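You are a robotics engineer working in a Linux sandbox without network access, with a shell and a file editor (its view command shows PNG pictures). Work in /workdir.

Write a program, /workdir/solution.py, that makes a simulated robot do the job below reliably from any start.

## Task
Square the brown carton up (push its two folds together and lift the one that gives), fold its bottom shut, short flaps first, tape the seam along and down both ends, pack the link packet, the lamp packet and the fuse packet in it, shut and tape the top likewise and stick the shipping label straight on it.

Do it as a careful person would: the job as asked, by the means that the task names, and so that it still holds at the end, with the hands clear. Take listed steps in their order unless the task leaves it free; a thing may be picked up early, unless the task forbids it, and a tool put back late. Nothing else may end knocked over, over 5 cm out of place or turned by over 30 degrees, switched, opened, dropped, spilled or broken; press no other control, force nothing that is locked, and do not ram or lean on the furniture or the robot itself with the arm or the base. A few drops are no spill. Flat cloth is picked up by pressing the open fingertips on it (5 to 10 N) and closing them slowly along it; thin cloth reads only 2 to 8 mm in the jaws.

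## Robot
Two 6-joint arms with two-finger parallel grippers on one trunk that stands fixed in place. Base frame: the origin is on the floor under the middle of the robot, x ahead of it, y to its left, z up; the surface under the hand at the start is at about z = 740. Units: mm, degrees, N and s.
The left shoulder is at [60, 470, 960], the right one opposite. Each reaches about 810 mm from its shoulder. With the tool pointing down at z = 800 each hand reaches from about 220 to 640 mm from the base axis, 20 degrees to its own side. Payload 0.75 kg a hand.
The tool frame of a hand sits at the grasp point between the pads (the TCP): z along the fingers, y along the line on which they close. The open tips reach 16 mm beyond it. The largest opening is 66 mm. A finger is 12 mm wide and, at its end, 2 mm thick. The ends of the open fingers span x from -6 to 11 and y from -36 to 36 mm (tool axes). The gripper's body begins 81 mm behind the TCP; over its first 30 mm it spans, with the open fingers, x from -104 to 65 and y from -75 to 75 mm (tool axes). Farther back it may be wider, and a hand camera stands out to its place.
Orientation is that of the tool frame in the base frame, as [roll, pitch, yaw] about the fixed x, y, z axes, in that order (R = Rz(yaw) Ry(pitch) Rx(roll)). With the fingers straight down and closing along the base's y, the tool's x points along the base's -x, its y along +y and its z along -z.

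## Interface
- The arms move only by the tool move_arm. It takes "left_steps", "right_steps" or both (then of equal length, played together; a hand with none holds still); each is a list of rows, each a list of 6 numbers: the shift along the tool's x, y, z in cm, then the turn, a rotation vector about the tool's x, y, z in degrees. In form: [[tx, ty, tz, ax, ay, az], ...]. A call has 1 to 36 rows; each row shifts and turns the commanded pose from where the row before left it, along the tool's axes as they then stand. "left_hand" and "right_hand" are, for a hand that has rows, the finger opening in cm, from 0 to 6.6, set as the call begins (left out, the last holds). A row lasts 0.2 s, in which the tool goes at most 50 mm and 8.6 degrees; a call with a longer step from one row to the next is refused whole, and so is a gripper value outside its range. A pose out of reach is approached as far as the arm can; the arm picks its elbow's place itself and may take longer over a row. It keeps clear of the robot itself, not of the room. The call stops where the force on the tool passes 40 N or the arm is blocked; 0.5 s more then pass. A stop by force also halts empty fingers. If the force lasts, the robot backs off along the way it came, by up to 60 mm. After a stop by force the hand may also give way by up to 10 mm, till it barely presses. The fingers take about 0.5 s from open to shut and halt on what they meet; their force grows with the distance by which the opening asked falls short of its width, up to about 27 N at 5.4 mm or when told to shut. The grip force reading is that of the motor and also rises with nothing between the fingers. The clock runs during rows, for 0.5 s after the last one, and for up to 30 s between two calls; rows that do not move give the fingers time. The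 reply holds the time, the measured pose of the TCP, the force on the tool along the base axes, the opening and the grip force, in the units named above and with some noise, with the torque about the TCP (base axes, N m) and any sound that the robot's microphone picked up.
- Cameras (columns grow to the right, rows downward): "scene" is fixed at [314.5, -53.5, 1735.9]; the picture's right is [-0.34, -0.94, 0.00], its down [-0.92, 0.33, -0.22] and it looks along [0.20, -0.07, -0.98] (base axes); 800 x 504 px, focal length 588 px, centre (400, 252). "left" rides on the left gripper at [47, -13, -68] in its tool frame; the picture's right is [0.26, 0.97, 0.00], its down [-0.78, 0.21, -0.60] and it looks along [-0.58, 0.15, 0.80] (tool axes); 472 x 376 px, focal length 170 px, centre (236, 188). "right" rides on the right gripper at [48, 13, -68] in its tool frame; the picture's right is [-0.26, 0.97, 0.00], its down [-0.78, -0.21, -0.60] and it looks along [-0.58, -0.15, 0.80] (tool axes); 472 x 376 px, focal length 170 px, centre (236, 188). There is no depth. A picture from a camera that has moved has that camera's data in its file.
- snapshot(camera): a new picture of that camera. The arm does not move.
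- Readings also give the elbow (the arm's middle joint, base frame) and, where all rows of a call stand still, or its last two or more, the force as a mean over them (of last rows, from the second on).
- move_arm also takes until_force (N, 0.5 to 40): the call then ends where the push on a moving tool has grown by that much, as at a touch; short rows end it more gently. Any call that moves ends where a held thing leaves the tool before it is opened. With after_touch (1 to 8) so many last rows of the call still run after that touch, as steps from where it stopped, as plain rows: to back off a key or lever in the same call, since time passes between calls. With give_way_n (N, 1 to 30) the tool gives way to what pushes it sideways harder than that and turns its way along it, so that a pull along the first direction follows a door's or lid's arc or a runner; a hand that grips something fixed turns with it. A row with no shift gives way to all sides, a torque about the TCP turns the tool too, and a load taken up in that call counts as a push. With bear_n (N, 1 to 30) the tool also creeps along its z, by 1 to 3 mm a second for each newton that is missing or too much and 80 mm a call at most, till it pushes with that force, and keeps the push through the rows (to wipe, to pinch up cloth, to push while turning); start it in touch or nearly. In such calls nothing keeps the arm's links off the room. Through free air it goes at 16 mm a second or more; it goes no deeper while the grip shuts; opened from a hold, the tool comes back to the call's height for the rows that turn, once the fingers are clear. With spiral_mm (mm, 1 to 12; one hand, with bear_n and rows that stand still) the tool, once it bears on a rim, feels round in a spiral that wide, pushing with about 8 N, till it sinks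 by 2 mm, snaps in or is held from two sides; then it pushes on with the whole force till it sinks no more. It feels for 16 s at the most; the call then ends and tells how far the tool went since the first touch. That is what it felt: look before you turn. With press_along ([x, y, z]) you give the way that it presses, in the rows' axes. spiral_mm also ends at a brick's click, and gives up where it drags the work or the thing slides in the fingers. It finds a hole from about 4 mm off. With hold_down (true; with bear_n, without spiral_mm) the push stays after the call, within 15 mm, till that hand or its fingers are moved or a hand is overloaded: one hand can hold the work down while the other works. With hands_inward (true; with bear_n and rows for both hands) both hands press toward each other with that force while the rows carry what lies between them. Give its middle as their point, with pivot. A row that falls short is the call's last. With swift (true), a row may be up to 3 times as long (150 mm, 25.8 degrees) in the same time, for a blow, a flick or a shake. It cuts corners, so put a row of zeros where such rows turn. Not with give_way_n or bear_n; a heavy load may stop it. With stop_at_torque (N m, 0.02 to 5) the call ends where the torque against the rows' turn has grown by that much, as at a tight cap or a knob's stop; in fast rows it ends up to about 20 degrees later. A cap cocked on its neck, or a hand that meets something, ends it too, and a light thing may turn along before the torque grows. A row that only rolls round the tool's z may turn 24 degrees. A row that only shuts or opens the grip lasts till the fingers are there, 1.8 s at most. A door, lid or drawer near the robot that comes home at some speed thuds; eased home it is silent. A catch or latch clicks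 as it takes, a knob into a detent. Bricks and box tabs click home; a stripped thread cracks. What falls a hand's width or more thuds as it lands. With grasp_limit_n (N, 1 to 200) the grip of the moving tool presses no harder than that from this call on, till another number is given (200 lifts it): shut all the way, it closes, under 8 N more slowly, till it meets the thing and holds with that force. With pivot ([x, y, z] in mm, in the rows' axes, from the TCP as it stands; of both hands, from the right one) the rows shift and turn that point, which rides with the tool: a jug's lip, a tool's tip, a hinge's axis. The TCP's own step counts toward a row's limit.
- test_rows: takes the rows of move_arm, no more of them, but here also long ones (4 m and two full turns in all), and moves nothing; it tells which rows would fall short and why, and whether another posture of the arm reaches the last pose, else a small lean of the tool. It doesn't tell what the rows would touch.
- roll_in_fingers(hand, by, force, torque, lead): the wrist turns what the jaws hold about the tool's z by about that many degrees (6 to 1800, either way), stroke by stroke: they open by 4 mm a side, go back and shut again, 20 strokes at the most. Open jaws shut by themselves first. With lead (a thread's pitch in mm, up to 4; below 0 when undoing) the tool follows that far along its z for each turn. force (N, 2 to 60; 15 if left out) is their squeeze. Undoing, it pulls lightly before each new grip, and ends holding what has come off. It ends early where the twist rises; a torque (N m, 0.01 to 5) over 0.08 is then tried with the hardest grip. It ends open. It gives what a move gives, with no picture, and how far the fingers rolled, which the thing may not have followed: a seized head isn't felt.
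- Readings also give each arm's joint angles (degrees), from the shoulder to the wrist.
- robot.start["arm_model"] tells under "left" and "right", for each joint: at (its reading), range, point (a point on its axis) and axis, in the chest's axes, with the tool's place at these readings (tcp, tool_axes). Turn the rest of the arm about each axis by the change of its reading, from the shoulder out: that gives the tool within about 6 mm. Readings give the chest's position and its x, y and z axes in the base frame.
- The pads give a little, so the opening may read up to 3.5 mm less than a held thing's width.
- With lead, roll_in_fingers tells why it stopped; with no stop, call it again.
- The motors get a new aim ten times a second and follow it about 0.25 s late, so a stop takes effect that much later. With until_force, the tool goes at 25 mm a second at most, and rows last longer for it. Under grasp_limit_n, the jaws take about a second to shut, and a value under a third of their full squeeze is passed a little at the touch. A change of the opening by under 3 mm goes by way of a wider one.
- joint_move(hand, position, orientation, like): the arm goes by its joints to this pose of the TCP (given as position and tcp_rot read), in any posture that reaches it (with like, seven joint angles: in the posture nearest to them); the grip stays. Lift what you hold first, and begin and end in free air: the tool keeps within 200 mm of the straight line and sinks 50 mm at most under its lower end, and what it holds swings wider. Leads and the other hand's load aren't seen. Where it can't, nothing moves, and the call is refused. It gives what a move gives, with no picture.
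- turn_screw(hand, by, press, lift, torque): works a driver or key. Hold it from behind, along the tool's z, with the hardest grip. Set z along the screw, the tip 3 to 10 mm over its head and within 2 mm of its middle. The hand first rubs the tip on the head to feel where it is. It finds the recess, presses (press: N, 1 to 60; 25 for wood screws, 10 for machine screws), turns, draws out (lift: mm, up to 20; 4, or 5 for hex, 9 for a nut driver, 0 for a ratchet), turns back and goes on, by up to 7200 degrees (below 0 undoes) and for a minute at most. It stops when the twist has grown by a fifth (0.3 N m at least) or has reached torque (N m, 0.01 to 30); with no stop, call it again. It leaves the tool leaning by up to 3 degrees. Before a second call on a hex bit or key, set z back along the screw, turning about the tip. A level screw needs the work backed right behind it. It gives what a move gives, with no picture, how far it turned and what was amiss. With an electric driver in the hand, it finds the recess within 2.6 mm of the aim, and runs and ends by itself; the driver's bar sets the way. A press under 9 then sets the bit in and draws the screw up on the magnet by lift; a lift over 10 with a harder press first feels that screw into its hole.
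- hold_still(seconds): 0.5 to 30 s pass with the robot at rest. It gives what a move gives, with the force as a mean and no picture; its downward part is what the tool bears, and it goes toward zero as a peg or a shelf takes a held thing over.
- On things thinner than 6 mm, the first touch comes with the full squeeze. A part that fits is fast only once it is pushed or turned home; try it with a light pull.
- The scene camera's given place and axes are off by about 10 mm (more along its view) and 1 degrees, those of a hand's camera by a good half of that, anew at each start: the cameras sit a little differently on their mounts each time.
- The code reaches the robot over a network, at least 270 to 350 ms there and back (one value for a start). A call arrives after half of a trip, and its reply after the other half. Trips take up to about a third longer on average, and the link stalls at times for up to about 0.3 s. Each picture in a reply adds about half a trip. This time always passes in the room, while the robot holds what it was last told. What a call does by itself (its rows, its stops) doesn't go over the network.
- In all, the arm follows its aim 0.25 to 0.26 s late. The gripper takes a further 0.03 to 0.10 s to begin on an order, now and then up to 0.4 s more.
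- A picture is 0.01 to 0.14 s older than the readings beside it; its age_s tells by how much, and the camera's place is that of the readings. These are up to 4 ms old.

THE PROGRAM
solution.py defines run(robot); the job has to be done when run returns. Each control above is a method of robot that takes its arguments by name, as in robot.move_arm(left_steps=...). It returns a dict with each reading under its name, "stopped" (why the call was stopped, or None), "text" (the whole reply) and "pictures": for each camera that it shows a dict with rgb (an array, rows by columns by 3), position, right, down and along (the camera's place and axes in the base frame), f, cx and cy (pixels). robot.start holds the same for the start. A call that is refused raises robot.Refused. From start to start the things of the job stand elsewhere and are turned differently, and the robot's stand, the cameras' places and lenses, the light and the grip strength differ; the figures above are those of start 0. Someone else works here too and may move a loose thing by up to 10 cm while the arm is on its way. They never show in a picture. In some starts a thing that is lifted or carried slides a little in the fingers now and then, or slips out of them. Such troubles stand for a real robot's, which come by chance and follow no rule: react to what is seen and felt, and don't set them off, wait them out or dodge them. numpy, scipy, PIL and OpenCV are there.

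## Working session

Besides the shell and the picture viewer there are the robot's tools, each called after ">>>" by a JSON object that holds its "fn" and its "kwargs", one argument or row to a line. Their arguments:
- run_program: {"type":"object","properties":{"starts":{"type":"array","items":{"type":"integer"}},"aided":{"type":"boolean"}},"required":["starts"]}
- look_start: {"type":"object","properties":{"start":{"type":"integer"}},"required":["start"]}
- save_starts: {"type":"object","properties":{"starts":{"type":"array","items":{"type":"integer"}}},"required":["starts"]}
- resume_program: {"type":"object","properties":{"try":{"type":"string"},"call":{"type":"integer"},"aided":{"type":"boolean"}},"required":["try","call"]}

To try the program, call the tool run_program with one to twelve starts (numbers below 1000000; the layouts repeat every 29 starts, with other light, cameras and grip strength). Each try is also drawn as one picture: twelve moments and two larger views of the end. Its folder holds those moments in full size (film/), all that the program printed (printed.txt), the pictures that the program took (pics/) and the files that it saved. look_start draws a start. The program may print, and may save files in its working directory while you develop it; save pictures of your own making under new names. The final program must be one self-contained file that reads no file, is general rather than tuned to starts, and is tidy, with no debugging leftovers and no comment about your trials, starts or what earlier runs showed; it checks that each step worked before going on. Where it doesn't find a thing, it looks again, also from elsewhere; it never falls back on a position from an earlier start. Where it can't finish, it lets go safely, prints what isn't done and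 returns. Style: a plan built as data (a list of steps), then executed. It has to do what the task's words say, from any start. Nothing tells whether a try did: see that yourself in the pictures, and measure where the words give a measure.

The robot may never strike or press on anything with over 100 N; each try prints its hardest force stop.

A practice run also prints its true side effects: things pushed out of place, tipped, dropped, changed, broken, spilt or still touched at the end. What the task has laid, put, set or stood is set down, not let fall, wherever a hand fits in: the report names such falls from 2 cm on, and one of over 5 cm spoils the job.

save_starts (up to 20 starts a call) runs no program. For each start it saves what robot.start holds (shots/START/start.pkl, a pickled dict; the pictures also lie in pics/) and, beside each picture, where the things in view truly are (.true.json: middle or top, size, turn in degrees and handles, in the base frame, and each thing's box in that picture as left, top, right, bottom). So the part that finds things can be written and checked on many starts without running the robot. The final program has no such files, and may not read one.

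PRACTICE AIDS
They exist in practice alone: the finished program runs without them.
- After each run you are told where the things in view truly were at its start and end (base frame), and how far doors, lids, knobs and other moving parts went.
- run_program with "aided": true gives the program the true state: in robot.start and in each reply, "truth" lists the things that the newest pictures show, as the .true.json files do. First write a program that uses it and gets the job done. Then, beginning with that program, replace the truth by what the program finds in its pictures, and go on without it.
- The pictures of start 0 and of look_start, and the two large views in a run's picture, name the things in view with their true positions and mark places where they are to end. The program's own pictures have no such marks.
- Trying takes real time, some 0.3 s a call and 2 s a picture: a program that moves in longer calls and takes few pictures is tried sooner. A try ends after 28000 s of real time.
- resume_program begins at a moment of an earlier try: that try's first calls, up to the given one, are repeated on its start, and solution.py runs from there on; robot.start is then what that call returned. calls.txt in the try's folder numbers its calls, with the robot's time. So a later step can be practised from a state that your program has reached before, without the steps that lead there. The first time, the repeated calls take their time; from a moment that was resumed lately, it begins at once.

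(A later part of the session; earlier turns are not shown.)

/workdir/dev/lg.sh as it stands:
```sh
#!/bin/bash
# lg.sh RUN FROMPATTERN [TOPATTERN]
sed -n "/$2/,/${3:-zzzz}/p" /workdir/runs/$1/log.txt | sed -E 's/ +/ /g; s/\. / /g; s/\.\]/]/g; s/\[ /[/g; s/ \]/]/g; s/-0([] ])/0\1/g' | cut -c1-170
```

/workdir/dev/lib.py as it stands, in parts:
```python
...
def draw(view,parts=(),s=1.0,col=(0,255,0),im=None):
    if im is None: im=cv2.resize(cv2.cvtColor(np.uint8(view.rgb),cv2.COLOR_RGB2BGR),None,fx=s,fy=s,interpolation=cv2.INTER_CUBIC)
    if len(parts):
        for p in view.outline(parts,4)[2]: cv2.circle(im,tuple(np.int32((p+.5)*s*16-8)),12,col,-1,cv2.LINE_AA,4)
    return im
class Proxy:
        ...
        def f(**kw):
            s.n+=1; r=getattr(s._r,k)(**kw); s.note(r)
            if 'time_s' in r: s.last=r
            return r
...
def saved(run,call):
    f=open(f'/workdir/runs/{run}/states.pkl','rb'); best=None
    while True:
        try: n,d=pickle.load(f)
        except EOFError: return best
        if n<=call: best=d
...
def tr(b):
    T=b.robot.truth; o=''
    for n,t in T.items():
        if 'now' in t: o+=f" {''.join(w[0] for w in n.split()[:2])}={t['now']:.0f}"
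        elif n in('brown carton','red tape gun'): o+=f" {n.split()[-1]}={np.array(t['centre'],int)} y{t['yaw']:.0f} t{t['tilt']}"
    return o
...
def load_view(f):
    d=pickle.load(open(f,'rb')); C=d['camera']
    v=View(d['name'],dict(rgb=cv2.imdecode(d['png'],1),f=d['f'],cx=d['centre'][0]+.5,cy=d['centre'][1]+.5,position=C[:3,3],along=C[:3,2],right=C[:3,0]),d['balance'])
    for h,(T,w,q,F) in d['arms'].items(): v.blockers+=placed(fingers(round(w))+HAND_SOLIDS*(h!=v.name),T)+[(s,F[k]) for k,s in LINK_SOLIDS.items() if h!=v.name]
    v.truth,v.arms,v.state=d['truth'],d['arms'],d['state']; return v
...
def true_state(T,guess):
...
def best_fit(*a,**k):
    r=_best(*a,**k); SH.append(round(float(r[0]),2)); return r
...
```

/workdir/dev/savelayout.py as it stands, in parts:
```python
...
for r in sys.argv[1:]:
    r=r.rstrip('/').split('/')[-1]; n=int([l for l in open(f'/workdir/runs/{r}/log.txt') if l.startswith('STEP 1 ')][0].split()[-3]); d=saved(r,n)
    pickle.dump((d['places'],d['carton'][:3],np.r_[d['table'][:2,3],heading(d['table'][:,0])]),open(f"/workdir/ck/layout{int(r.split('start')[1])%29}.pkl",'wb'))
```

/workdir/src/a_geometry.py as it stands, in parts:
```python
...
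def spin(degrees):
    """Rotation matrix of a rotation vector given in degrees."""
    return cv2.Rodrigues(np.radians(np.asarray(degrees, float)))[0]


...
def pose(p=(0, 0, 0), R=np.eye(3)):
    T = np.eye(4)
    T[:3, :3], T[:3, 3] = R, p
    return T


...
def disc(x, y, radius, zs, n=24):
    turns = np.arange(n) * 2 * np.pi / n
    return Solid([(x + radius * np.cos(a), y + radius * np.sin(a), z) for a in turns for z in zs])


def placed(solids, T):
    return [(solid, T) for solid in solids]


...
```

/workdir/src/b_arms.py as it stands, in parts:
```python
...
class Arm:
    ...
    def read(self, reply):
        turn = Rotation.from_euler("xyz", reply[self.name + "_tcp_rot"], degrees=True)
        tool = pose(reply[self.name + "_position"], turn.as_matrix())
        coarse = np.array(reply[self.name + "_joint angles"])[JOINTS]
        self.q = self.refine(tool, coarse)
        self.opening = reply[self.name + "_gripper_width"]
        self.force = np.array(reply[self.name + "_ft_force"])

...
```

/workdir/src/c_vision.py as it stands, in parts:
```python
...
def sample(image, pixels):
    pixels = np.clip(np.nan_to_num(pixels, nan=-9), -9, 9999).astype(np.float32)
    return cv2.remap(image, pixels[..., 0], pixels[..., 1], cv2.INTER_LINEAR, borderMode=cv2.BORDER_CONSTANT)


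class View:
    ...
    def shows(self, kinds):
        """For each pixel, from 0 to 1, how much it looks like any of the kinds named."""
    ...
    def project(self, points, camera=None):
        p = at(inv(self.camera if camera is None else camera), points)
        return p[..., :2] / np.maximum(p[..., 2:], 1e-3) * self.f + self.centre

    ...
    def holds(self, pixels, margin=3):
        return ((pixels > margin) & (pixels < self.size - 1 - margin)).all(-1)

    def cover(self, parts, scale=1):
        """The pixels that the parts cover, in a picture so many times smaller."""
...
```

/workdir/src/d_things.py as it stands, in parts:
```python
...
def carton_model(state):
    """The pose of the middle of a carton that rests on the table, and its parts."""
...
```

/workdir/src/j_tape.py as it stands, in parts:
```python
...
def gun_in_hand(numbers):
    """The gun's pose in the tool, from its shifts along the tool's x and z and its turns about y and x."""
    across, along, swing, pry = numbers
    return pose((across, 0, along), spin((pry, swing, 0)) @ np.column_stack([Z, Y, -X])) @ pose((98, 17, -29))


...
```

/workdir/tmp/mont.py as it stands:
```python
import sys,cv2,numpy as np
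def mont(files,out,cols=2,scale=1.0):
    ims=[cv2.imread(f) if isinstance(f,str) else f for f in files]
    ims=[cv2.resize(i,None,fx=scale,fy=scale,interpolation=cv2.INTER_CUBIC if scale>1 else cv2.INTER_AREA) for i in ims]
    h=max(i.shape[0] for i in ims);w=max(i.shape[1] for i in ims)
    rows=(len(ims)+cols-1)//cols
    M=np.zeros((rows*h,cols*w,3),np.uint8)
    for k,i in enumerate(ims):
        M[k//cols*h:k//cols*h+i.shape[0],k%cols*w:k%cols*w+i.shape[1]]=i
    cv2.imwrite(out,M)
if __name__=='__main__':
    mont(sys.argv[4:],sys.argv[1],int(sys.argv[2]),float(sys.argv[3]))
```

```bash
cd /workdir; cat > dev/tc.sh <<'E'
#!/bin/bash
# tc.sh RUN FROM TO : trace lines
awk -v a=$2 -v b=$3 '{n=substr($1,2)+0} n>=a && n<=b' /workdir/runs/$1/trace.txt | sed -E 's/ +/ /g; s/\[ /[/g; s/-0([] ])/0\1/g'
E
chmod +x dev/tc.sh; dev/tc.sh 047_start0 223 268; dev/lg.sh 047_start0 'DO take_gun' 'DO put' | grep gun; echo; dev/tc.sh 047_start6 216 229;  dev/lg.sh 047_start6 'DO take_gun' 'DO put' | grep gun | head -5; echo; dev/tc.sh 047_start9 193 206
python - <<'E'
import sys; sys.path.insert(0,'/workdir/dev')
from lib import *
for r,ns in (('047_start9',(224,228,245)),('047_start8',(271,283,287))):
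  for n in ns:
    d=saved(r,n)
    for h in HANDS: a=d['arms'][h]; print(r[-1],n,h[0],a.q.round(),a.goal.round())
print(a.limits.T)
E
```

```text
[223] fold_near:141 l [391 -178 935] e[-8 -4 5] F[-6 12 2] w0 
[224] settle:394 l [393 -178 934] e[-6 -4 4] F[-2 -2 3] w0 
[225] settle:394 l [396 -175 929] e[-2 -1 -1] F[-4 11 3] w0 
[226] fold_near:143 l [398 -174 914] e[0 0 0] F[0 -7 11] w0 
[227] fold_near:144 l [398 -174 915] e[0 0 1] F[0 0 19] w0 r [405 -203 915] e[1 0 2] F[-1 0 -2] w0 
[228] fold_near:145 r [376 -350 997] e[0 1 -1] F[5 0 0] w66 
[231] take_gun:58 r [447 -534 884] e[-2 4 -4] F[-6 2 -1] w66 
[234] take_gun:60 r [449 -534 835] e[0 4 -3] F[1 0 2] w66 
[235] take_gun:61 r [449 -533 761] e[0 5 -2] F[1 0 2] w50 
[236] settle:394 r [448 -535 762] e[-1 2 -1] F[-1 0 -4] w50 
[237] settle:394 r [450 -538 762] e[1 0 -1] F[7 -1 -4] w50 
[238] take_gun:63 r [450 -539 762] e[1 -1 -1] F[3 0 0] w22 
[239] take_gun:68 r [570 -557 984] e[-4 -6 -12] F[3 -1 -6] w22 
[240] take_gun:71 r [532 -557 1031] e[-3 -7 -9] F[8 -2 -2] w22 
[242] take_gun:71 r [532 -555 1028] e[-3 -5 -12] F[9 -3 -3] w22 
[244] take_gun:71 r [532 -555 1030] e[-3 -5 -10] F[8 -2 -2] w22 
[246] lay_tape:105 r [382 -435 1169] e[-2 -4 -5] F[-2 0 -4] w22 
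[248] lay_tape:108 r [388 -81 1081] e[-2 -1 -2] F[-8 -7 -9] w22 
[250] roll:100 l [398 -173 914] e[0 1 0] F[-2 1 15] w0 r [395 -79 855] e[1 -5 -1] F[-6 -9 -10] w22 
[251] settle:394 r [392 -74 854] e[-2 -1 -1] F[-7 -8 -10] w22 
[252] settle:394 r [395 -72 856] e[1 1 0] F[-1 -2 -7] w22 
[253] roll:100 l [399 -172 914] e[1 2 0] F[-3 -4 16] w0 r [405 -104 847] e[12 -18 -8] F[10 14 2] w22 
[254] roll:100 l [400 -172 914] e[1 2 0] F[-2 4 14] w0 r [392 -110 912] e[0 2 -10] F[8 9 2] w22 
[255] lay_tape:116 l [401 -174 922] e[2 -1 8] F[-4 6 2] w0 rip
[256] lay_tape:117 l [352 -161 928] e[17 9 0] F[1 -5 -1] w0 
[257] settle:394 l [343 -167 930] e[8 3 2] F[-2 13 3] w0 
[258] settle:394 l [342 -168 930] e[6 2 2] F[0 10 4] w0 
[259] lay_tape:119 l [339 -168 913] e[4 1 -1] F[2 6 16] w0 
[261] roll:100 l [337 -167 910] e[1 2 -4] F[2 0 12] w0 r [378 -323 901] e[1 0 -5] F[1 0 -2] w22 
[262] roll:100 l [326 -173 911] e[-10 -4 -3] F[-1 9 12] w0 r [373 -299 857] e[-5 17 1] F[0 1 -2] w22 
[263] roll:100 l [331 -169 910] e[-4 0 -4] F[0 3 12] w0 r [372 -409 955] e[1 -3 -3] F[-5 2 -8] w22 
[264] withdraw:398 l [332 -172 917] e[-3 -2 3] F[1 -4 0] w0 
[265] withdraw:404 l [307 -162 980] e[-6 -1 -13] F[1 -4 -1] w0 rip
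[266] put_gun_back:82 r [607 -555 995] e[-3 -1 -11] F[-6 0 -4] w22 
[267] put_gun_back:83 r [451 -535 762] e[2 3 1] F[1 -1 11] w22 
[268] let_go:35 r [450 -534 759] e[1 4 -2] F[-1 -1 1] w50 
DO take_gun call 230 t 433
[233] find gun[537 -530 -6] [0.73]
[241] gun _gun:190 roller [-66.1 -32.3 231.6] swing -15.9 0.45 w21.8 err [-7.2 2.5 2.6] true swing -16.
[243] gun _gun:190 roller [-30.3 -30.6 244.1] swing -7.3 0.36 w21.8 err [-16.3 2.8 6.8] true swing 0.0 
[245] gun _gun:190 roller [-11.4 -29.7 242.3] swing -3.1 0.35 w21.8 err [-22.1 2.7 5.4] true swing 9.7 
[247] gun _gun:190 roller [34.8 -28.5 239.5] swing 8.4 0.51 w21.8 err [-4.6 3.9 1] true swing 9.5 
[249] gun _gun:190 roller [36.2 -36.2 237.9] swing 9.1 0.39 w21.8 err [-4.5 -0.1 1] true swing 9.9 
DO put_gun_back call 265 t 521

[217] roll:100 l [362 -158 914] e[3 3 0] F[0 -9 17] w0 r [364 -65 854] e[1 -5 -2] F[-9 -9 -12] w22 
[218] roll:100 l [363 -157 914] e[4 4 0] F[-2 -4 16] w0 r [370 -101 847] e[9 -28 -9] F[-2 2 -9] w23 
[219] roll:100 l [365 -156 914] e[6 5 0] F[-1 -3 15] w0 r [358 -106 911] e[-1 -7 -11] F[8 8 6] w22 rip
[220] lay_tape:116 l [367 -157 916] e[8 4 2] F[-2 4 0] w0 
[221] lay_tape:117 l [317 -146 917] e[15 9 -11] F[0 -1 -4] w0 
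[222] settle:394 l [304 -154 928] e[2 1 0] F[0 -2 -3] w0 
[223] settle:394 l [305 -154 930] e[3 1 2] F[-2 12 -1] w0 
[224] lay_tape:119 l [303 -154 912] e[1 1 -2] F[1 1 13] w0 
[226] roll:100 l [301 -154 912] e[-1 1 -2] F[1 0 10] w0 r [334 -305 902] e[-6 4 -3] F[0 1 -3] w22 
[227] roll:100 l [294 -159 912] e[-8 -4 -2] F[1 -1 9] w0 r [328 -289 857] e[-13 13 1] F[0 -3 0] w23 
[228] roll:100 l [295 -156 912] e[-7 -1 -2] F[-1 -3 10] w0 r [330 -396 953] e[-3 -4 -4] F[-5 4 -9] w23 snap
[229] withdraw:398 l [301 -156 915] e[-1 -1 1] F[1 -6 -3] w0 
DO take_gun call 202 t 375
[205] find gun[460 -507 11]E[-4 -1 1] [0.71]
[212] gun _gun:190 roller [-6.2 -31.6 246] swing -2.4 0.41 w21.7 err [3.1 -1.5 1.1] true swing -1.9
[214] gun _gun:190 roller [-4.7 -34.3 238] swing -2.1 0.51 w21.8 err [3.4 0.2 -6.1] true swing -1.5
[216] gun _gun:190 roller [-5.9 -35.6 246.2] swing -2.4 0.42 w21.8 err [2 -1.3 2.7] true swing -2.1

[193] roll:100 l [369 -157 914] e[4 2 0] F[-2 1 15] w0 r [366 -62 855] e[3 -6 -1] F[-8 -11 -11] w22 
[194] settle:394 r [362 -58 854] e[-2 -1 -1] F[-6 -7 -7] w22 
[195] roll:100 l [369 -155 914] e[4 4 0] F[-1 -1 15] w0 r [372 -91 848] e[9 -21 -8] F[11 16 3] w22 
[196] roll:100 l [371 -156 913] e[6 3 -1] F[0 -1 14] w0 r [362 -99 914] e[0 -4 -8] F[7 6 5] w22 rip
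[197] lay_tape:116 l [372 -157 917] e[7 2 3] F[3 -12 -1] w0 
[198] lay_tape:117 l [322 -150 923] e[13 5 -5] F[1 -2 -4] w0 
[199] settle:394 l [310 -154 929] e[2 1 1] F[2 -17 -1] w0 
[200] settle:394 l [310 -153 930] e[2 2 2] F[-1 13 0] w0 
[201] lay_tape:119 l [308 -154 912] e[0 1 -2] F[0 -2 13] w0 
[203] roll:100 l [307 -153 912] e[-1 2 -2] F[1 1 8] w0 r [359 -307 905] e[3 -1 0] F[0 0 -2] w22 rip
[204] roll:100 l [302 -156 912] e[-6 -1 -2] F[2 -8 11] w0 r [356 -291 859] e[0 8 4] F[1 -5 -3] w22 rip
[205] roll:100 l [302 -155 912] e[-6 0 -2] F[2 -10 11] w0 r [354 -390 957] e[0 -1 -1] F[-6 3 -8] w22 snap
[206] withdraw:398 l [306 -156 918] e[-2 -1 4] F[0 2 -2] w0 
9 224 l [43. 30. 94. -3. -5.  2.] [ 41.  39.  90. -81. -63. 110.]
9 224 r [-11.  12. 125.  -2.   1. -48.] [  -9.   24.  120. -114.  -95.   93.]
9 228 l [ 36.  37.  89. -38. -10.  32.] [ 43.  50.  85. -77. -63. 103.]
9 228 r [ -20.   19.  114.   51.    8. -108.] [  -6.   36.  119. -112.  -89.   83.]
9 245 l [ 50.  45.  76.   9. -48.  -5.] [ 41.  39.  90. -81. -63. 110.]
9 245 r [ -13.   47.   76. -175.   15.  137.] [  -9.   24.  119. -114.  -95.   93.]
8 271 l [ 58.  38.  67.  90.  -0. -56.] [ 44.  28.  88.  56.  42. -84.]
8 271 r [-15.   9. 116.  30.  71. -94.] [ -14.    6.  123.   48.   74. -131.]
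8 283 l [ 58.  22.  99. -77.  44. 175.] [ 41.  42.  83. -82. -61. 111.]
8 283 r [-17.  18. 105.  34.  14. -67.] [ -10.   29.  111. -118.  -97.   89.]
8 287 l [ 58.  22.  98. -77.  44. 175.] [ 42.  53.  77. -78. -61. 105.]
8 287 r [-20.  21. 103.  42.  15. -77.] [  -7.   39.  111. -116.  -91.   81.]
[[-175. -104.    2. -175. -105. -175.]
 [ 175.   70.  178.  175.  126.  175.]]
```

```bash
cd /workdir
cat > tmp/t_gun.py <<'E'
import sys; sys.path.insert(0,'/workdir/dev')
from lib import *
ims=[]
for r,n in (('047_start0',241),('047_start0',245),('047_start0',249),('047_start6',214),('047_start6',216),('047_start9',192)):
    v=load_view(f'/workdir/runs/{r}/v{n}_right.pkl'); T=v.arms['right'][0]; B=lambda p: placed(GUN[:2], T @ gun_in_hand(p))
    s,p=best_fit([v],B,[(2,0,sw,0) for sw in (0,-14,-28,14)],(4,8,6,2),"red tape",None,(18,12,8,5,4)); print(r,n,round(s,2),p)
    ims.append(draw(v,B(p))[::-1,::-1])
mont(ims,'/workdir/tmp/m.png',3)
E
python tmp/t_gun.py
```

```text
047_start0 241 0.45 [ -0.1  -0.4 -15.9  -0.4]
047_start0 245 0.35 [ 1.6  1.1 -3.1 -1. ]
047_start0 249 0.39 [-2.1  0.3  9.1  0.5]
047_start6 214 0.51 [ 4.3 -2.8 -2.1  0.1]
047_start6 216 0.42 [ 4.3  5.6 -2.4  0.4]
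047_start9 192 0.46 [1.1 6.2 1.2 0.2]
```

View /workdir/tmp/m.png

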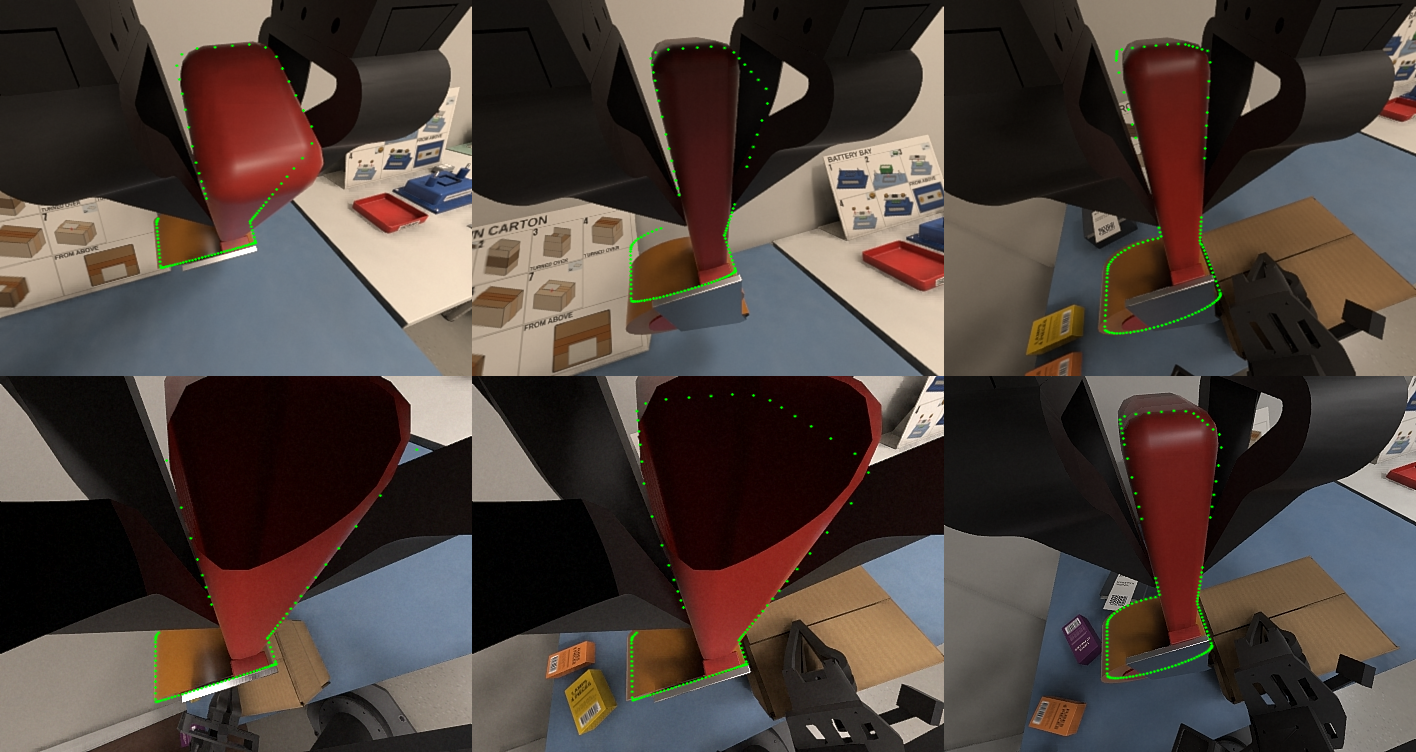

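```bash
cd /workdir; python - <<'E'
import sys; sys.path.insert(0,'dev'); from ed import sub
sub('c','''def align(views, build, guess, spread, inside, outside):
    """Bring a model's numbers near their true values by what it covers in the pictures."""
    guess, spread = np.asarray(guess, float), np.asarray(spread, float)
    votes = [cv2.resize(view.votes(inside, outside), view.size // 2, interpolation=cv2.INTER_AREA)
             / (view.cover(build(guess), 2).sum() + 200.0) for view in views]

    def score(x):
        parts = build(guess + x * spread)
        return sum(vote[view.cover(parts, 2) > 0].sum() for view, vote in zip(views, votes)) - 0.002 * abs(x).sum()

    x = np.zeros(len(guess))
    best = score(x)
    for step in (1.0, 1.0, 0.5, 0.5, 0.25, 0.25, 0.12):
        for move in np.eye(len(x))[spread > 0] * step:
            for way in (move, -move):
                while (tried := score(x + way)) > best:
                    x, best = x + way, tried
    return guess + x * spread
''','''def climb(score, guess, spread):
    """The numbers near a guess that score best."""
    guess, spread = np.asarray(guess, float), np.asarray(spread, float)
    x, best = np.zeros(len(guess)), score(guess)
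    for step in (1.0, 1.0, 0.5, 0.5, 0.25, 0.25, 0.12, 0.12):
        for move in np.eye(len(x))[spread > 0] * step:
            for way in (move, -move):
                while (tried := score(guess + (x + way) * spread) - 0.002 * abs(x + way).sum()) > best:
                    x, best = x + way, tried
    return guess + x * spread


def align(views, build, guess, spread, inside, outside):
    """Bring a model's numbers near their true values by what it covers in the pictures."""
    votes = [cv2.resize(view.votes(inside, outside), view.size // 2, interpolation=cv2.INTER_AREA)
             / (view.cover(build(guess), 2).sum() + 200.0) for view in views]

    def score(numbers):
        parts = build(numbers)
        return sum(vote[view.cover(parts, 2) > 0].sum() for view, vote in zip(views, votes))

    return climb(score, guess, spread)
''')
E
cat > tmp/t_gun.py <<'E'
import sys; sys.path.insert(0,'/workdir/dev')
from lib import *
def gih(p): return pose(PIVOT+(p[0],0,p[1]),spin(Y*p[2])@np.column_stack([Z,Y,-X]))@pose(-GUN_GRIP)
def gauge(v,T):
    red,tape=v.votes('red',None),v.votes('tape',None)
    def score(p):
        handle,roll,plate=(v.cover([(s,T@gih(p))])>0 for s in (HANDLE,TAPE_ROLL,PLATE))
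        return red[handle].sum()/W+tape[roll&~plate&~handle].sum()/3000
    p=climb(score,max(((0,3,s) for s in range(-40,24,3)),key=score),(2,3,3)); return score(p),p
ims=[]
W=float(sys.argv[1])
for r in sorted(glob.glob('/workdir/runs/04[7-9]_start*')):
  for l in open(r+'/log.txt'):
    if ' gun _gun' not in l: continue
    n=int(l[1:l.index(']')]); v=load_view(f'{r}/v{n}_right.pkl'); T=v.arms['right'][0]; t=v.truth['red tape gun']
    v.blockers=[]; t0=time.time(); s,p=gauge(v,T); c=at(inv(T),t['centre']); d=c-at(inv(T),t['handles'][0]); sw=np.degrees(np.arctan2(d[0],d[2]))
    print(r[-7:],n,round(s,2),p,'err',round(p[2]-sw,1),at(gih(p),[0,0,29])-c,round(time.time()-t0,1))
    if len(ims)<8 and n%3==0: ims.append(draw(v,placed([HANDLE,TAPE_ROLL,PLATE],T@gih(p)),im=np.uint8(np.dstack([v.rgb[...,2],v.shows('tape')*200,v.shows('red')*200])),col=(255,255,255))[::-1,::-1][:,60:410])
mont(ims,'/workdir/tmp/m.png',4)
E
python tmp/t_gun.py 15000
```

```text
_start0 241 1.06 [ -2.8   1.5 -17.5] err -0.9 [-6.5  1.8  2.2] 0.0
_start0 243 1.28 [-1.   6.8 -3.3] err -3.3 [-8.1  1.4  7.8] 0.0
_start0 245 1.2 [-0.8  5.6  6.9] err -2.9 [-7.   0.9  7.9] 0.0
_start0 247 1.43 [-1.   2.2  9.1] err -0.4 [-4.   1.6  1.4] 0.0
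_start0 249 1.22 [-1.7  3.8  8. ] err -1.9 [-5.9  0.8  2.9] 0.0
_start6 212 1.06 [ 4.  45.  -7.8] err -5.9 [-2.2 -2.4 38.6] 0.0
_start6 214 0.67 [  1.   49.1 -10. ] err -8.5 [-8.9  0.4 42.4] 0.0
_start6 216 1.02 [ 4.8 39.  -7.4] err -5.3 [-2.2 -0.6 33.3] 0.0
_start6 298 -0.8 [ 1.   4.5 -2.5] err -0.4 [ 2.7 -2.5 -1.3] 0.0
_start6 300 0.7 [ 2.8 49.5 -8.5] err -6.7 [-4.4 -0.1 42.2] 0.0
_start6 302 0.78 [ 1.2 24.8 -4.4] err -2.2 [-0.6 -1.1 19.1] 0.0
_start8 244 1.51 [ -1.    3.8 -11.5] err -1.1 [-2.8  2.3 -0.3] 0.0
_start8 246 1.32 [-0.7  6.8  1.6] err -1.9 [-4.6  1.6  3.2] 0.0
_start8 248 1.41 [-0.5  6.8  2. ] err -1.7 [-2.3  1.4  5.2] 0.0
_start8 250 1.27 [0.  6.8 1.2] err -2.3 [-3.5  1.6  4. ] 0.0
_start9 186 1.57 [ -2.2   6.8 -10.8] err -0.4 [-0.1 -2.   0.7] 0.0
_start9 188 1.36 [-1.   9.8  1.2] err -1.3 [-1.6 -1.9  3.6] 0.0
_start9 190 1.5 [-1.   8.6  2.4] err -0.1 [ 0.9 -1.2  3.8] 0.0
_start9 192 1.32 [-0.5  8.2  1.6] err -1.0 [-1.3 -1.7  2.9] 0.0
```

```bash
cd /workdir; python - <<'E'
s=open('tmp/t_gun.py').read()
a=s.index('def gauge'); b=s.index('ims=[]')
s=s[:a]+'''def gauge(v,T):
    red,tape=v.votes('red',None),v.votes('tape',None)
    def score(p):
        handle,roll,plate=(v.cover([(s,T@gih(p))])>0 for s in (HANDLE,TAPE_ROLL,PLATE))
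        return tape[roll&~plate&~handle].sum()/3000
    p=climb(score,max(((1,4,s) for s in range(-40,24,3)),key=score),(0,3,3))
    sh,q=fit([v],lambda p:placed(GUN[:2],T@gih(p)),(1,4,p[2]),(2,1.5,2),'red tape',None,(10,7,5,4))
    print(round(score(p),2),p,end=' ')
    return sh,q
'''+s[b:]
s=s.replace("print(r[-7:],n,round(s,2),p,'err',round(p[2]-sw,1)","print(r[-1:],n,round(s,2),p,'true',round(sw,1)")
open('tmp/t_gun.py','w').write(s)
E
python tmp/t_gun.py 15000
```

```text
0.36 [  1.    7.  -21.2] 0 241 0.53 [  1.4   3.5 -20.6] true -16.6 [-6.8  1.8  2.6] 0.0
0.61 [ 1.   4.8 -4. ] 0 243 0.32 [-1.3  4.5 -3.4] true 0.0 [-8.6  1.4  5.5] 0.0
0.61 [1.  7.8 4.6] 0 245 0.33 [-1.4  3.6  6.9] true 9.7 [-7.7  0.9  5.9] 0.0
0.65 [1.  1.8 6.5] 0 247 0.27 [-1.6  2.5  8.6] true 9.5 [-5.3  1.6  1.7] 0.0
0.56 [1.  7.8 4.2] 0 249 0.28 [-0.5  3.   6.2] true 9.9 [-7.4  0.8  2.4] 0.0
0.71 [ 1.  17.1 -4. ] 6 212 0.43 [ 1.6  4.  -2.5] true -1.9 [ 3.1 -2.4 -1.6] 0.0
0.35 [  1.   15.2 -10. ] 6 214 0.09 [  1.1   4.6 -10. ] true -1.5 [-8.8  0.4 -2.1] 0.0
0.61 [ 1.  20.5 -4. ] 6 216 0.41 [ 2.   4.3 -2.5] true -2.1 [ 2.1 -0.6 -0.7] 0.0
0.7 [ 1.  16.4 -4. ] 6 298 0.36 [ 1.6  4.3 -3.3] true -2.1 [ 2.1 -2.5 -1.6] 0.0
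0.36 [ 1.   4.  -2.5] 6 300 0.41 [ 2.2  4.1 -2.4] true -1.8 [ 4.  -0.1 -2.3] 0.0
0.58 [ 1.  17.1 -4. ] 6 302 0.41 [ 2.3  4.1 -2.8] true -2.2 [ 2.7 -1.1 -1.4] 0.0
0.54 [  1.    7.8 -14.5] 8 244 0.41 [ -0.9   4.2 -13.7] true -10.4 [-5.8  2.3 -0.6] 0.0
0.6 [1.  7.4 0.5] 8 246 0.38 [-0.2  4.3  1.3] true 3.5 [-4.6  1.6  0.8] 0.0
0.64 [1.  0.6 2.4] 8 248 0.36 [-0.   4.5  2.9] true 3.7 [-0.6  1.4  2.9] 0.0
0.54 [ 1.  13.4 -1.8] 8 250 0.37 [0.7 5.  0. ] true 3.5 [-4.6  1.6  2.2] 0.0
0.59 [  1.   10.4 -14.1] 9 186 0.46 [ -0.1   3.7 -13.7] true -10.4 [-2.2 -2.  -3.2] 0.0
0.59 [ 1.  11.5 -1. ] 9 188 0.4 [-0.4  4.7  1.2] true 2.5 [-1.  -1.9 -1.4] 0.0
0.66 [1.  2.9 2. ] 9 190 0.39 [-0.8  3.1  2.9] true 2.5 [ 1.9 -1.2 -1.7] 0.0
0.54 [ 1.  14.8 -2.1] 9 192 0.32 [ 0.2  5.9 -1.2] true 2.6 [-4.8 -1.7  0.5] 0.0
```

```bash
cd /workdir; cat > tmp/t_gun2.py <<'E'
import sys; sys.path.insert(0,'/workdir/dev')
from lib import *
def gih(p): return pose(PIVOT+(p[0],0,p[1]),spin((p[3],p[2],0))@np.column_stack([Z,Y,-X]))@pose(-GUN_GRIP)
D=[]
for r in sorted(glob.glob('/workdir/runs/04[7-9]_start*')):
  for l in open(r+'/log.txt'):
    if ' gun _gun' not in l: continue
    n=int(l[1:l.index(']')]); v=load_view(f'{r}/v{n}_right.pkl'); T=v.arms['right'][0]; t=v.truth['red tape gun']
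    c=at(inv(T),t['centre']); d=c-at(inv(T),t['handles'][0]); D.append((v,T,np.degrees(np.arctan2(d[0],d[2])),c,list(v.blockers)))
def gauge(v,T,roll,spread,wa):
    tape=v.shows('tape')*2-1
    def area(p):
        h,r,pl=(v.cover([(s,T@gih(p))])>0 for s in (HANDLE,roll,PLATE)); return tape[r&~pl&~h].sum()/3000
    F=[fit([v],lambda p:placed([HANDLE,roll],T@gih(p)),(1,4,s,0),spread,'red tape',None,(14,10,7,5,4)) for s in range(-30,20,7)]
    return max(F,key=lambda f:f[0]+wa*area(f[1]))
for bl in (1,0):
 for roll,rn in ((TAPE_ROLL,'old'),(disc(38,6,56,(5,53)),'R56'),(disc(35,5,57,(6,54)),'R57')):
  for spread in ((3,3,5,1.5),):
    E=[]
    for v,T,sw,c,B in D:
        v.blockers=B*bl; s,p=gauge(v,T,roll,spread,.5); E.append((p[2]-sw,s,p[0],p[1]))
    E=np.array(E); print(bl,rn,spread,E[:,0],E.mean(0).round(2).tolist(),E.std(0))
E
python tmp/t_gun2.py
```

```text
1 old (3, 3, 5, 1.5) [-3.6 -3.8 -3.7 -1.  -0.9 -0.3 -0.8 -0.4 -0.4 -0.6 -0.4 -2.9 -3.1 -1.  -3.5 -3.2 -0.9 -0.  -9.9] [-2.13, 0.47, 0.3, 4.92] [2.3 0.1 1.3 1.5]
1 R56 (3, 3, 5, 1.5) [-3.2 -3.  -2.6 -0.7 -1.4 -0.5 -0.7 -0.5 -1.2 -0.6 -0.4 -3.  -3.8 -0.9 -3.1 -3.  -1.9  0.  -0.3] [-1.63, 0.43, 0.17, 4.91] [1.2 0.1 1.4 1.7]
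1 R57 (3, 3, 5, 1.5) [-3.7 -1.7 -1.8 -0.3 -1.2 -0.5 -0.  -0.2 -1.1 -0.3 -0.1 -2.7 -0.3 -0.4 -0.2 -2.7  1.2  0.8  0.3] [-0.78, 0.42, 0.52, 5.3] [1.2 0.1 1.4 1.5]
0 old (3, 3, 5, 1.5) [-4.7 -3.  -1.9 -0.3 -1.  -0.5 -1.1 -0.3 -0.4 -1.  -0.4 -2.8 -2.1 -0.6 -3.  -3.2 -0.9  0.7 -0.7] [-1.44, 0.46, -0.09, 4.87] [1.3 0.1 1.7 1.7]
0 R56 (3, 3, 5, 1.5) [-3.2 -1.8 -1.7 -0.4 -1.3 -0.5 -0.7 -0.3 -1.2 -0.6 -0.4 -2.9 -1.9 -0.9 -3.  -3.  -1.8  0.3 -2.4] [-1.46, 0.43, -0.05, 5.01] [1.  0.1 1.6 1.7]
0 R57 (3, 3, 5, 1.5) [-3.6 -0.4  0.3  0.3 -0.6 -0.4 -0.5  0.  -1.1 -0.3 -0.  -2.7  0.5 -0.5  0.2 -2.7  1.2  0.7  0.3] [-0.49, 0.43, 0.29, 5.52] [1.2 0.1 1.6 1.5]
```

```bash
cd /workdir; cat > dev/walls.py <<'E'
"""python dev/walls.py RUN... : rectified end walls and top at each check_tape"""
import sys; sys.path.insert(0,'/workdir/dev')
from lib import *
rows=[]
for r in sys.argv[1:]:
    r=r.rstrip('/').split('/')[-1]
    for l in open(f'/workdir/runs/{r}/log.txt'):
        if 'loc check_tape' not in l: continue
        n=int(l[1:l.index(']')]); c=saved(r,n+4)['carton']; F=pose(carton_model(c)[0][:3,3]+48*Z,spin(Z*c[2]))
        V={}
        for k in range(n-3,n+1):
            for f in glob.glob(f'/workdir/runs/{r}/v{k:03d}_*.pkl'): v=load_view(f); V[v.name]=v
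        def rect(v,P): im=sample(v.rgb,v.project(at(F,P))); return np.uint8(255*(im/np.percentile(im,99)).clip(0,1)**.8)[...,::-1]
        y,z=np.meshgrid(np.arange(60,-60,-1.),np.arange(-90,5.),indexing='ij')
        L=rect(V['left'],np.dstack([y*0-103.5,y,z])); R=rect(V['right'],np.dstack([y*0+103.5,y,z]))[:,::-1]
        y,x=np.meshgrid(np.arange(60,-60,-1.),np.arange(-104,104.),indexing='ij'); M=rect(V['scene'],np.dstack([x,y,y*0+3.5]))
        im=np.hstack([L,L[:,:3]*0,M,L[:,:3]*0,R,L[:,:12]*0]).copy(); cv2.putText(im,f'{r[4:]} {n}',(110,12),0,.4,(255,0,0)); im[-4:]=0; im[:8,50]=255; im[:8,-63]=255; rows.append(im)
mont(rows,'/workdir/tmp/m.png',3)
E
python dev/walls.py 047_start{6,8,9}
```

```text
/workdir/dev/walls.py:13: RuntimeWarning: invalid value encountered in divide
  def rect(v,P): im=sample(v.rgb,v.project(at(F,P))); return np.uint8(255*(im/np.percentile(im,99)).clip(0,1)**.8)[...,::-1]
/workdir/dev/walls.py:13: RuntimeWarning: invalid value encountered in cast
  def rect(v,P): im=sample(v.rgb,v.project(at(F,P))); return np.uint8(255*(im/np.percentile(im,99)).clip(0,1)**.8)[...,::-1]
```

View /workdir/tmp/m.png

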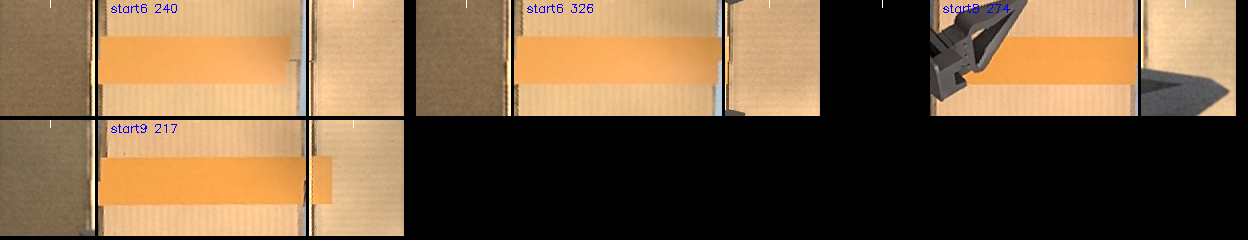

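```bash
cd /workdir
cat tmp/wall.py; cat tmp/t_tape.py; for r in 034 036 037 038; do echo == $r; cat runs/${r}_start35/log.txt | cut -c1-210 | head -24; done
```

```text
import sys; sys.path.insert(0,'/workdir/dev')
from exp import *
def wall(f,s):
    v=load_view(f); class_=type('B',(),{})(); class_.carton=true_state(v.truth,v.state); F=rim(class_)
    y,z=np.meshgrid(np.arange(-90,90,.5),np.arange(25,-120,-.5))
    p=v.project(at(F,np.stack([y*0+s*103.5,y,z],-1).reshape(-1,3))).reshape(*y.shape,2).astype(np.float32)
    im=cv2.remap(draw(v),p[...,0],p[...,1],cv2.INTER_CUBIC); im=np.uint8(np.clip(im*1.5,0,255))
    for d in range(0,100,10): cv2.line(im,(0,int((21.5+d)*2)),(12,int((21.5+d)*2)),(0,255,0))
    return im
if __name__=='__main__':
    mont([wall(a[1:],int(a[0]+'1')) for a in sys.argv[1:]],'tmp/a.png',4)
import sys; sys.path.insert(0,'/workdir/dev')
from lib import *
np.set_printoptions(precision=2)
def rim(s): return pose(carton_model(s)[0][:3,3]+48*Z,spin(Z*s[2]))
ims=[]
for a in sys.argv[1:]:
    k,f=a[0],a[1:]; v=load_view(f); F=rim(true_state(v.truth,v.state))
    P=np.array([[(x,y,3.5) for y in (-45,0,45)] for x in np.linspace(-97,97,9)] if k=='t' else [[(int(k+'1')*103.5,y,z) for y in (-45,0,45)] for z in np.arange(-8,-80,-10)])
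    t=sample(v.tone,v.project(at(F,P))); print(a[-16:],'b',t[:,1,1]-t[:,::2,1].mean(1),'on',t[1,1],'off',t[1,0]); ims.append(thumb(v,[],F[:3,3],a[-14:],380,330))
mont(ims,'tmp/a.png',4)
== 034
resumed /033_start35/ck_s12.pkl 0.0
press | [ 379.4 -148.1  -90.8  -90.1   88.9] [90 90 90 90  3  0  1  1] -1.3 2.3
l [ 389 -147  913] e[-0 -1 -1] F[ 0 -3 16] r [387 -45 857] e[  6 -11  -6] F[11 16  2]  c [ 2.9 24.5 97.8] h [3.9 2.7 5.1] swing -0.6 pry 13.3 low 844.0 21.9
  [186] heard: rip
up | [ 379.4 -148.1  -90.8  -90.1   88.9] [90 90 90 90  3  0  1  1] -1.3 2.3
l [ 389 -147  913] e[ 0 -1 -1] F[ 0 -2 18] r [395 -55 911] e[ 14 -21  -5] F[-2  0 -7]  c [ 2.  24.8 98.4] h [3.6 2.6 5.8] swing -1.0 pry 13.5 low 899.0 22.2
top | [ 379.4 -148.1  -90.8  -90.1   88.9] [90 90 90 90  3  0  1  1] -1.3 2.3
l [ 389 -147  913] e[-0 -1 -1] F[-1 -2 18] r [383 -86 917] e[ 3 -5 -5] F[9 5 4]  c [ 1.5 23.4 99.1] h [2.8 1.8 6.1] swing -0.8 pry 13.1 low 904.0 21.9
CK s13 call 190 t 302.2
  [191] heard: rip
aside | [ 380.9 -148.1  -90.7  -90.    88.9] [89 90 89 90  2  0  1  1] -1.2 1.9
l [ 329 -143  914] e[-1  1 -0] F[-0 -2 13] r [383 -85 919] e[ 2 -4 -4] F[ 4  2 -0]  c [ 0.9 22.9 99.2] h [3.1 2.5 6.6] swing -1.3 pry 12.4 low 905.0 21.9
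CK s14 call 199 t 315.3
  [200] heard: rip, rip
0 | [ 380.9 -148.   -90.6  -90.    88.9] [89 90 89 90  2  0  1  1] -1.3 1.9
l [ 329 -143  914] e[-1  1 -0] F[ 0 -3 14] r [ 383 -156  918] e[ 4 -8 -5] F[6 2 2]  c [ 0.9 22.1 99.4] h [2.9 1.3 6.5] swing -1.3 pry 12.6 low 904.0 21.9
  [202] heard: snap, rip, rip
end | [ 380.7 -148.1  -90.8  -90.    88.9] [89 90 89 90  2  0  1  1] -1.3 2.0
l [ 329 -143  914] e[-1  2 -0] F[-0 -2 14] r [ 380 -238  918] e[  2 -10  -5] F[1 0 2]  c [ 1.  21.6 99.6] h [2.1 1.7 6.4] swing -0.6 pry 12.1 low 905.0 21.6
CK s15 call 204 t 326.7
down | [ 388.2 -143.   -89.7  -90.    88.9] [89 90 89 90 -4  0  1  1] -1.4 2.5
l [ 336 -139  913] e[ 7  6 -1] F[-0  7 13] r [ 397 -267  891] e[19 -3 29] F[ -1 -20  22]  c [ 3.9 27.7 96.6] h [3.1 0.6 5.7] swing 0.5 pry 16.6 low 897.0 23.1
CK s16 call 208 t 334.8
48 r [ 402 -268  896] e[25 -4 33] F[ -4 -16  18]
== 036
resumed /034_start35/ck_s14.pkl 0.0
  [200] heard: snap
probe -40 0 32 0 [9.2 3.5 1.9]
    0 [-42.   2.  20.] [7. 2. 4.] [0.6 0.7 0.4]
probe -15 0 32 -4 [-0.1  0.2 -0.8]
    0 [-17.   3.  20.] [8. 3. 5.] [ 0.7  0.5 -0. ]
probe 10 0 32 4 [7.9 2.  0.5]
    0 [ 8.  4. 21.] [6. 2. 4.] [ 0.9  0.5 -0.3]
probe 35 0 50 0 [-5.3  0.4 -5.2]
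    0 [30.  1. 21.] [1. 0. 3.] [0.4 1.1 0.3]
probe 60 0 50 -4 [ 2.4  0.4 -6.3]
    0 [57. -0. 21.] [ 4. -1.  2.] [ 0.1  0.5 -0.1]
probe 85 0 50 4 [ 0.9 -1.6 -1.1]
    0 [81.  3. 21.] [-0. -2.  3.] [0.8 0.9 0.1]
probe -20 42 32 0 [ -7.6  -3.  -10.1]
    0 [-21.  45.  23.] [9. 3. 6.] [ 0.6  0.7 -0.2]
probe 20 42 65 0 [-4.5  2.8 -4.8]
    0 [17. 45. 24.] [2. 0. 4.] [ 0.4  1.2 -0.4]
probe 80 42 12 0 [13.4  5.2  4.5]
    0 [79. 43. 21.] [10.  4. 10.] [0.8 0.3 0. ]
probe 50 42 25 -4 [-6.  -1.5 -9.3]
    0 [49. 45. 21.] [11.  2.  8.] [ 0.8  0.6 -0.1]
CK g call 247 t 400.5
== 037
resumed /034_start35/ck_s14.pkl 0.0
  [201] heard: rip, rip
['stopped', 'text', 'time_s', 'left_position', 'left_tcp_rot', 'left_ft_force', 'left_moment', 'left_gripper_width', 'left_finger_force', 'left_joint angles', 'left_elbow', 'right_position', 'right_tcp_rot', 'r
  [203] heard: snap
probe 10 0 32 0 [-7.  -2.2 -9.5]
  [209] heard: rip
    6 [15.  2. 14.] [5. 3. 3.] [-0.1 -0.6 -0. ]
  [210] heard: snap
probe 30 0 32 -4 [-0.6 -0.5 -1.7]
  [214] heard: rip
    4 [34.  4. 15.] [8. 2. 4.] [ 0.2 -0.5  0.3]
  [215] heard: snap
probe 50 0 32 4 [8.5 0.3 0.5]
  [220] heard: rip
    6 [55.  4. 15.] [3. 3. 2.] [-0.1 -0.6  0. ]
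  [221] heard: snap
probe 70 0 50 0 [-0.4  0.4 -1.3]
  [224] heard: rip
    2 [76.  3. 15.] [-0. -0.  1.] [ 0.2 -0.5  0.1]
  [225] heard: snap
probe 90 0 50 4 [ 5.8 -2.1 -1.4]
  [228] heard: rip
    2 [95.  2. 16.] [-1.  0.  1.] [-0.  -0.6  0.1]
  [229] heard: snap
== 038
resumed /034_start35/ck_s14.pkl 0.0
  [201] heard: rip, rip, rip, rip, rip
(90, 15, 48, 90, 13) [101.  -1.   6.] [-1.  1.  2.] 21.9
 c [ 0.8 22.9 99.3] h [3.2 1.4 6.3] swing -1.5 pry 13.0 low 903.0
(122, -2, 60, 180, 0) [129.   3.  -4.] [-0. -1. -1.] 21.6
(115, -2, 60, 180, 3) [115.  -0.   0.] [ 7. -5. -4.] 21.6
(115, -2, 60, 180, 6) [113.  -1.   1.] [ 6. -7. -4.] 21.6
(115, -2, 60, 180, 9) [109.  -5.   1.] [ 2. -4. -5.] 21.9
(115, -2, 60, 180, 12) [105.  -7.   4.] [ 3. -4. -4.] 22.5
(115, -14, 60, 180, 12) [102.  -7.  -8.] [ 1. -3. -1.] 22.5
(115, -26, 60, 180, 12) [102.  -5. -19.] [ 0. -4. -1.] 22.5
(115, -38, 60, 180, 12) [101.  -6. -32.] [-0. -3. -1.] 22.5
(115, -50, 60, 180, 12) [101.  -6. -43.] [ 1. -3. -2.] 22.5
(115, -62, 60, 180, 12) [101.  -6. -55.] [ 0. -3. -1.] 22.5
 c [  0.7   7.9 103.5] h [2.8 1.4 8.5] swing -1.3 pry 3.9 low 813.0
(115.0, -62, 48, 180, 4) [108.  -1. -58.] [ 1. -2. -8.] 22.8
(115.0, -62, 42, 180, 4) [109.  -0. -58.] [ 1. -0. -8.] 22.8
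(118.0, -62, 36, 180, 4) [109.   1. -56.] [ 1. -1. -7.] 22.8
(121.0, -62, 30, 180, 4) [116.   2. -57.] [ 1. -2. -5.] 22.8
  [218] heard: snap
(150, 70, 45, 0, 0) [156.   4.  68.] [-5.  2. -9.] 22.8
 c [  0.5   9.9 103.1] h [2.7 3.2 8.4] swing -1.4 pry 4.0 low 943.0
(-130, -50, 13, 0, 0) [-129.   -0.  -48.] [ -7.  -8. -10.] 21.9
(-115, -50, 13, 0, 6) [-109.    5.  -53.] [13. 18.  4.] 21.9
```

```bash
cd /workdir; tail -n +25 runs/038_start35/log.txt | cut -c1-120; python - <<'E'
import sys; sys.path.insert(0,'/workdir/dev')
from lib import *
ims=[]
for r in ('034','035','037','038','039','040','041'):
  for f in sorted(glob.glob(f'/workdir/runs/{r}_start35/v*.pkl')):
    try: v=load_view(f); s=true_state(v.truth,v.state)
    except Exception as e: continue
    M=carton_model(s)[0]; F=M@pose(-48*Y,spin(X*90)); e=at(inv(F),v.camera[:3,3])
    if e[0]>-115: continue
    y,z=np.meshgrid(np.arange(70,-70,-1.),np.arange(5,-90.,-1)); p=v.project(at(F,np.dstack([y*0-103.5,y,z])))
    if v.holds(p).mean()<.7: continue
    im=sample(v.rgb,p); im=np.uint8(255*(im/np.percentile(im,99)).clip(0,1)**.8)[...,::-1].copy(); cv2.putText(im,r+f.split('/')[-1][:6],(2,90),0,.4,(255,255,0)); ims.append(im)
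print(len(ims)); mont(ims[:27],'/workdir/tmp/m.png',9)
E
```

```text
(-115, -50, 13, 0, 9) [-102.    4.  -54.] [ 3. 10. -4.] 21.9
(-115, -50, 13, 0, 12) [-95.   7. -55.] [ 6. 12. -1.] 22.5
(-115, -50, 13, 0, 15) [-90.   9. -56.] [12. 19.  5.] 22.8
(-115, -50, 13, 0, 18) [-85.  10. -56.] [ -4.   5. -10.] 22.8
 c [-0.  26.7 99.1] h [ 1.2 -0.7  8.8] swing -0.8 pry 16.8 low 835.0
(-115, -40, 15, 0, 18) [-80.  18. -50.] [13. 19.  3.] 22.8
(-115, -30, 15, 0, 18) [-78.  21. -37.] [-10.  -3. -14.] 22.8
(-115, -20, 15, 0, 18) [-76.  23. -26.] [ -9.  -3. -12.] 22.8
(150, 70, 45, 0, 0) [156.   1.  69.] [-6.  3. -9.] 21.6
gun tilt 89 in tool: c [  2.1  18.5 105.7] h [ 2.1  2.3 12.5] swing 0.0 pry 9.8 low 838.0
 | [ 376.4 -157.1  -95.3  -90.1   88.8] [90 90 90 90  2  0  1  1] -1.3 2.1
CK s17 call 241 t 392.0
39
```

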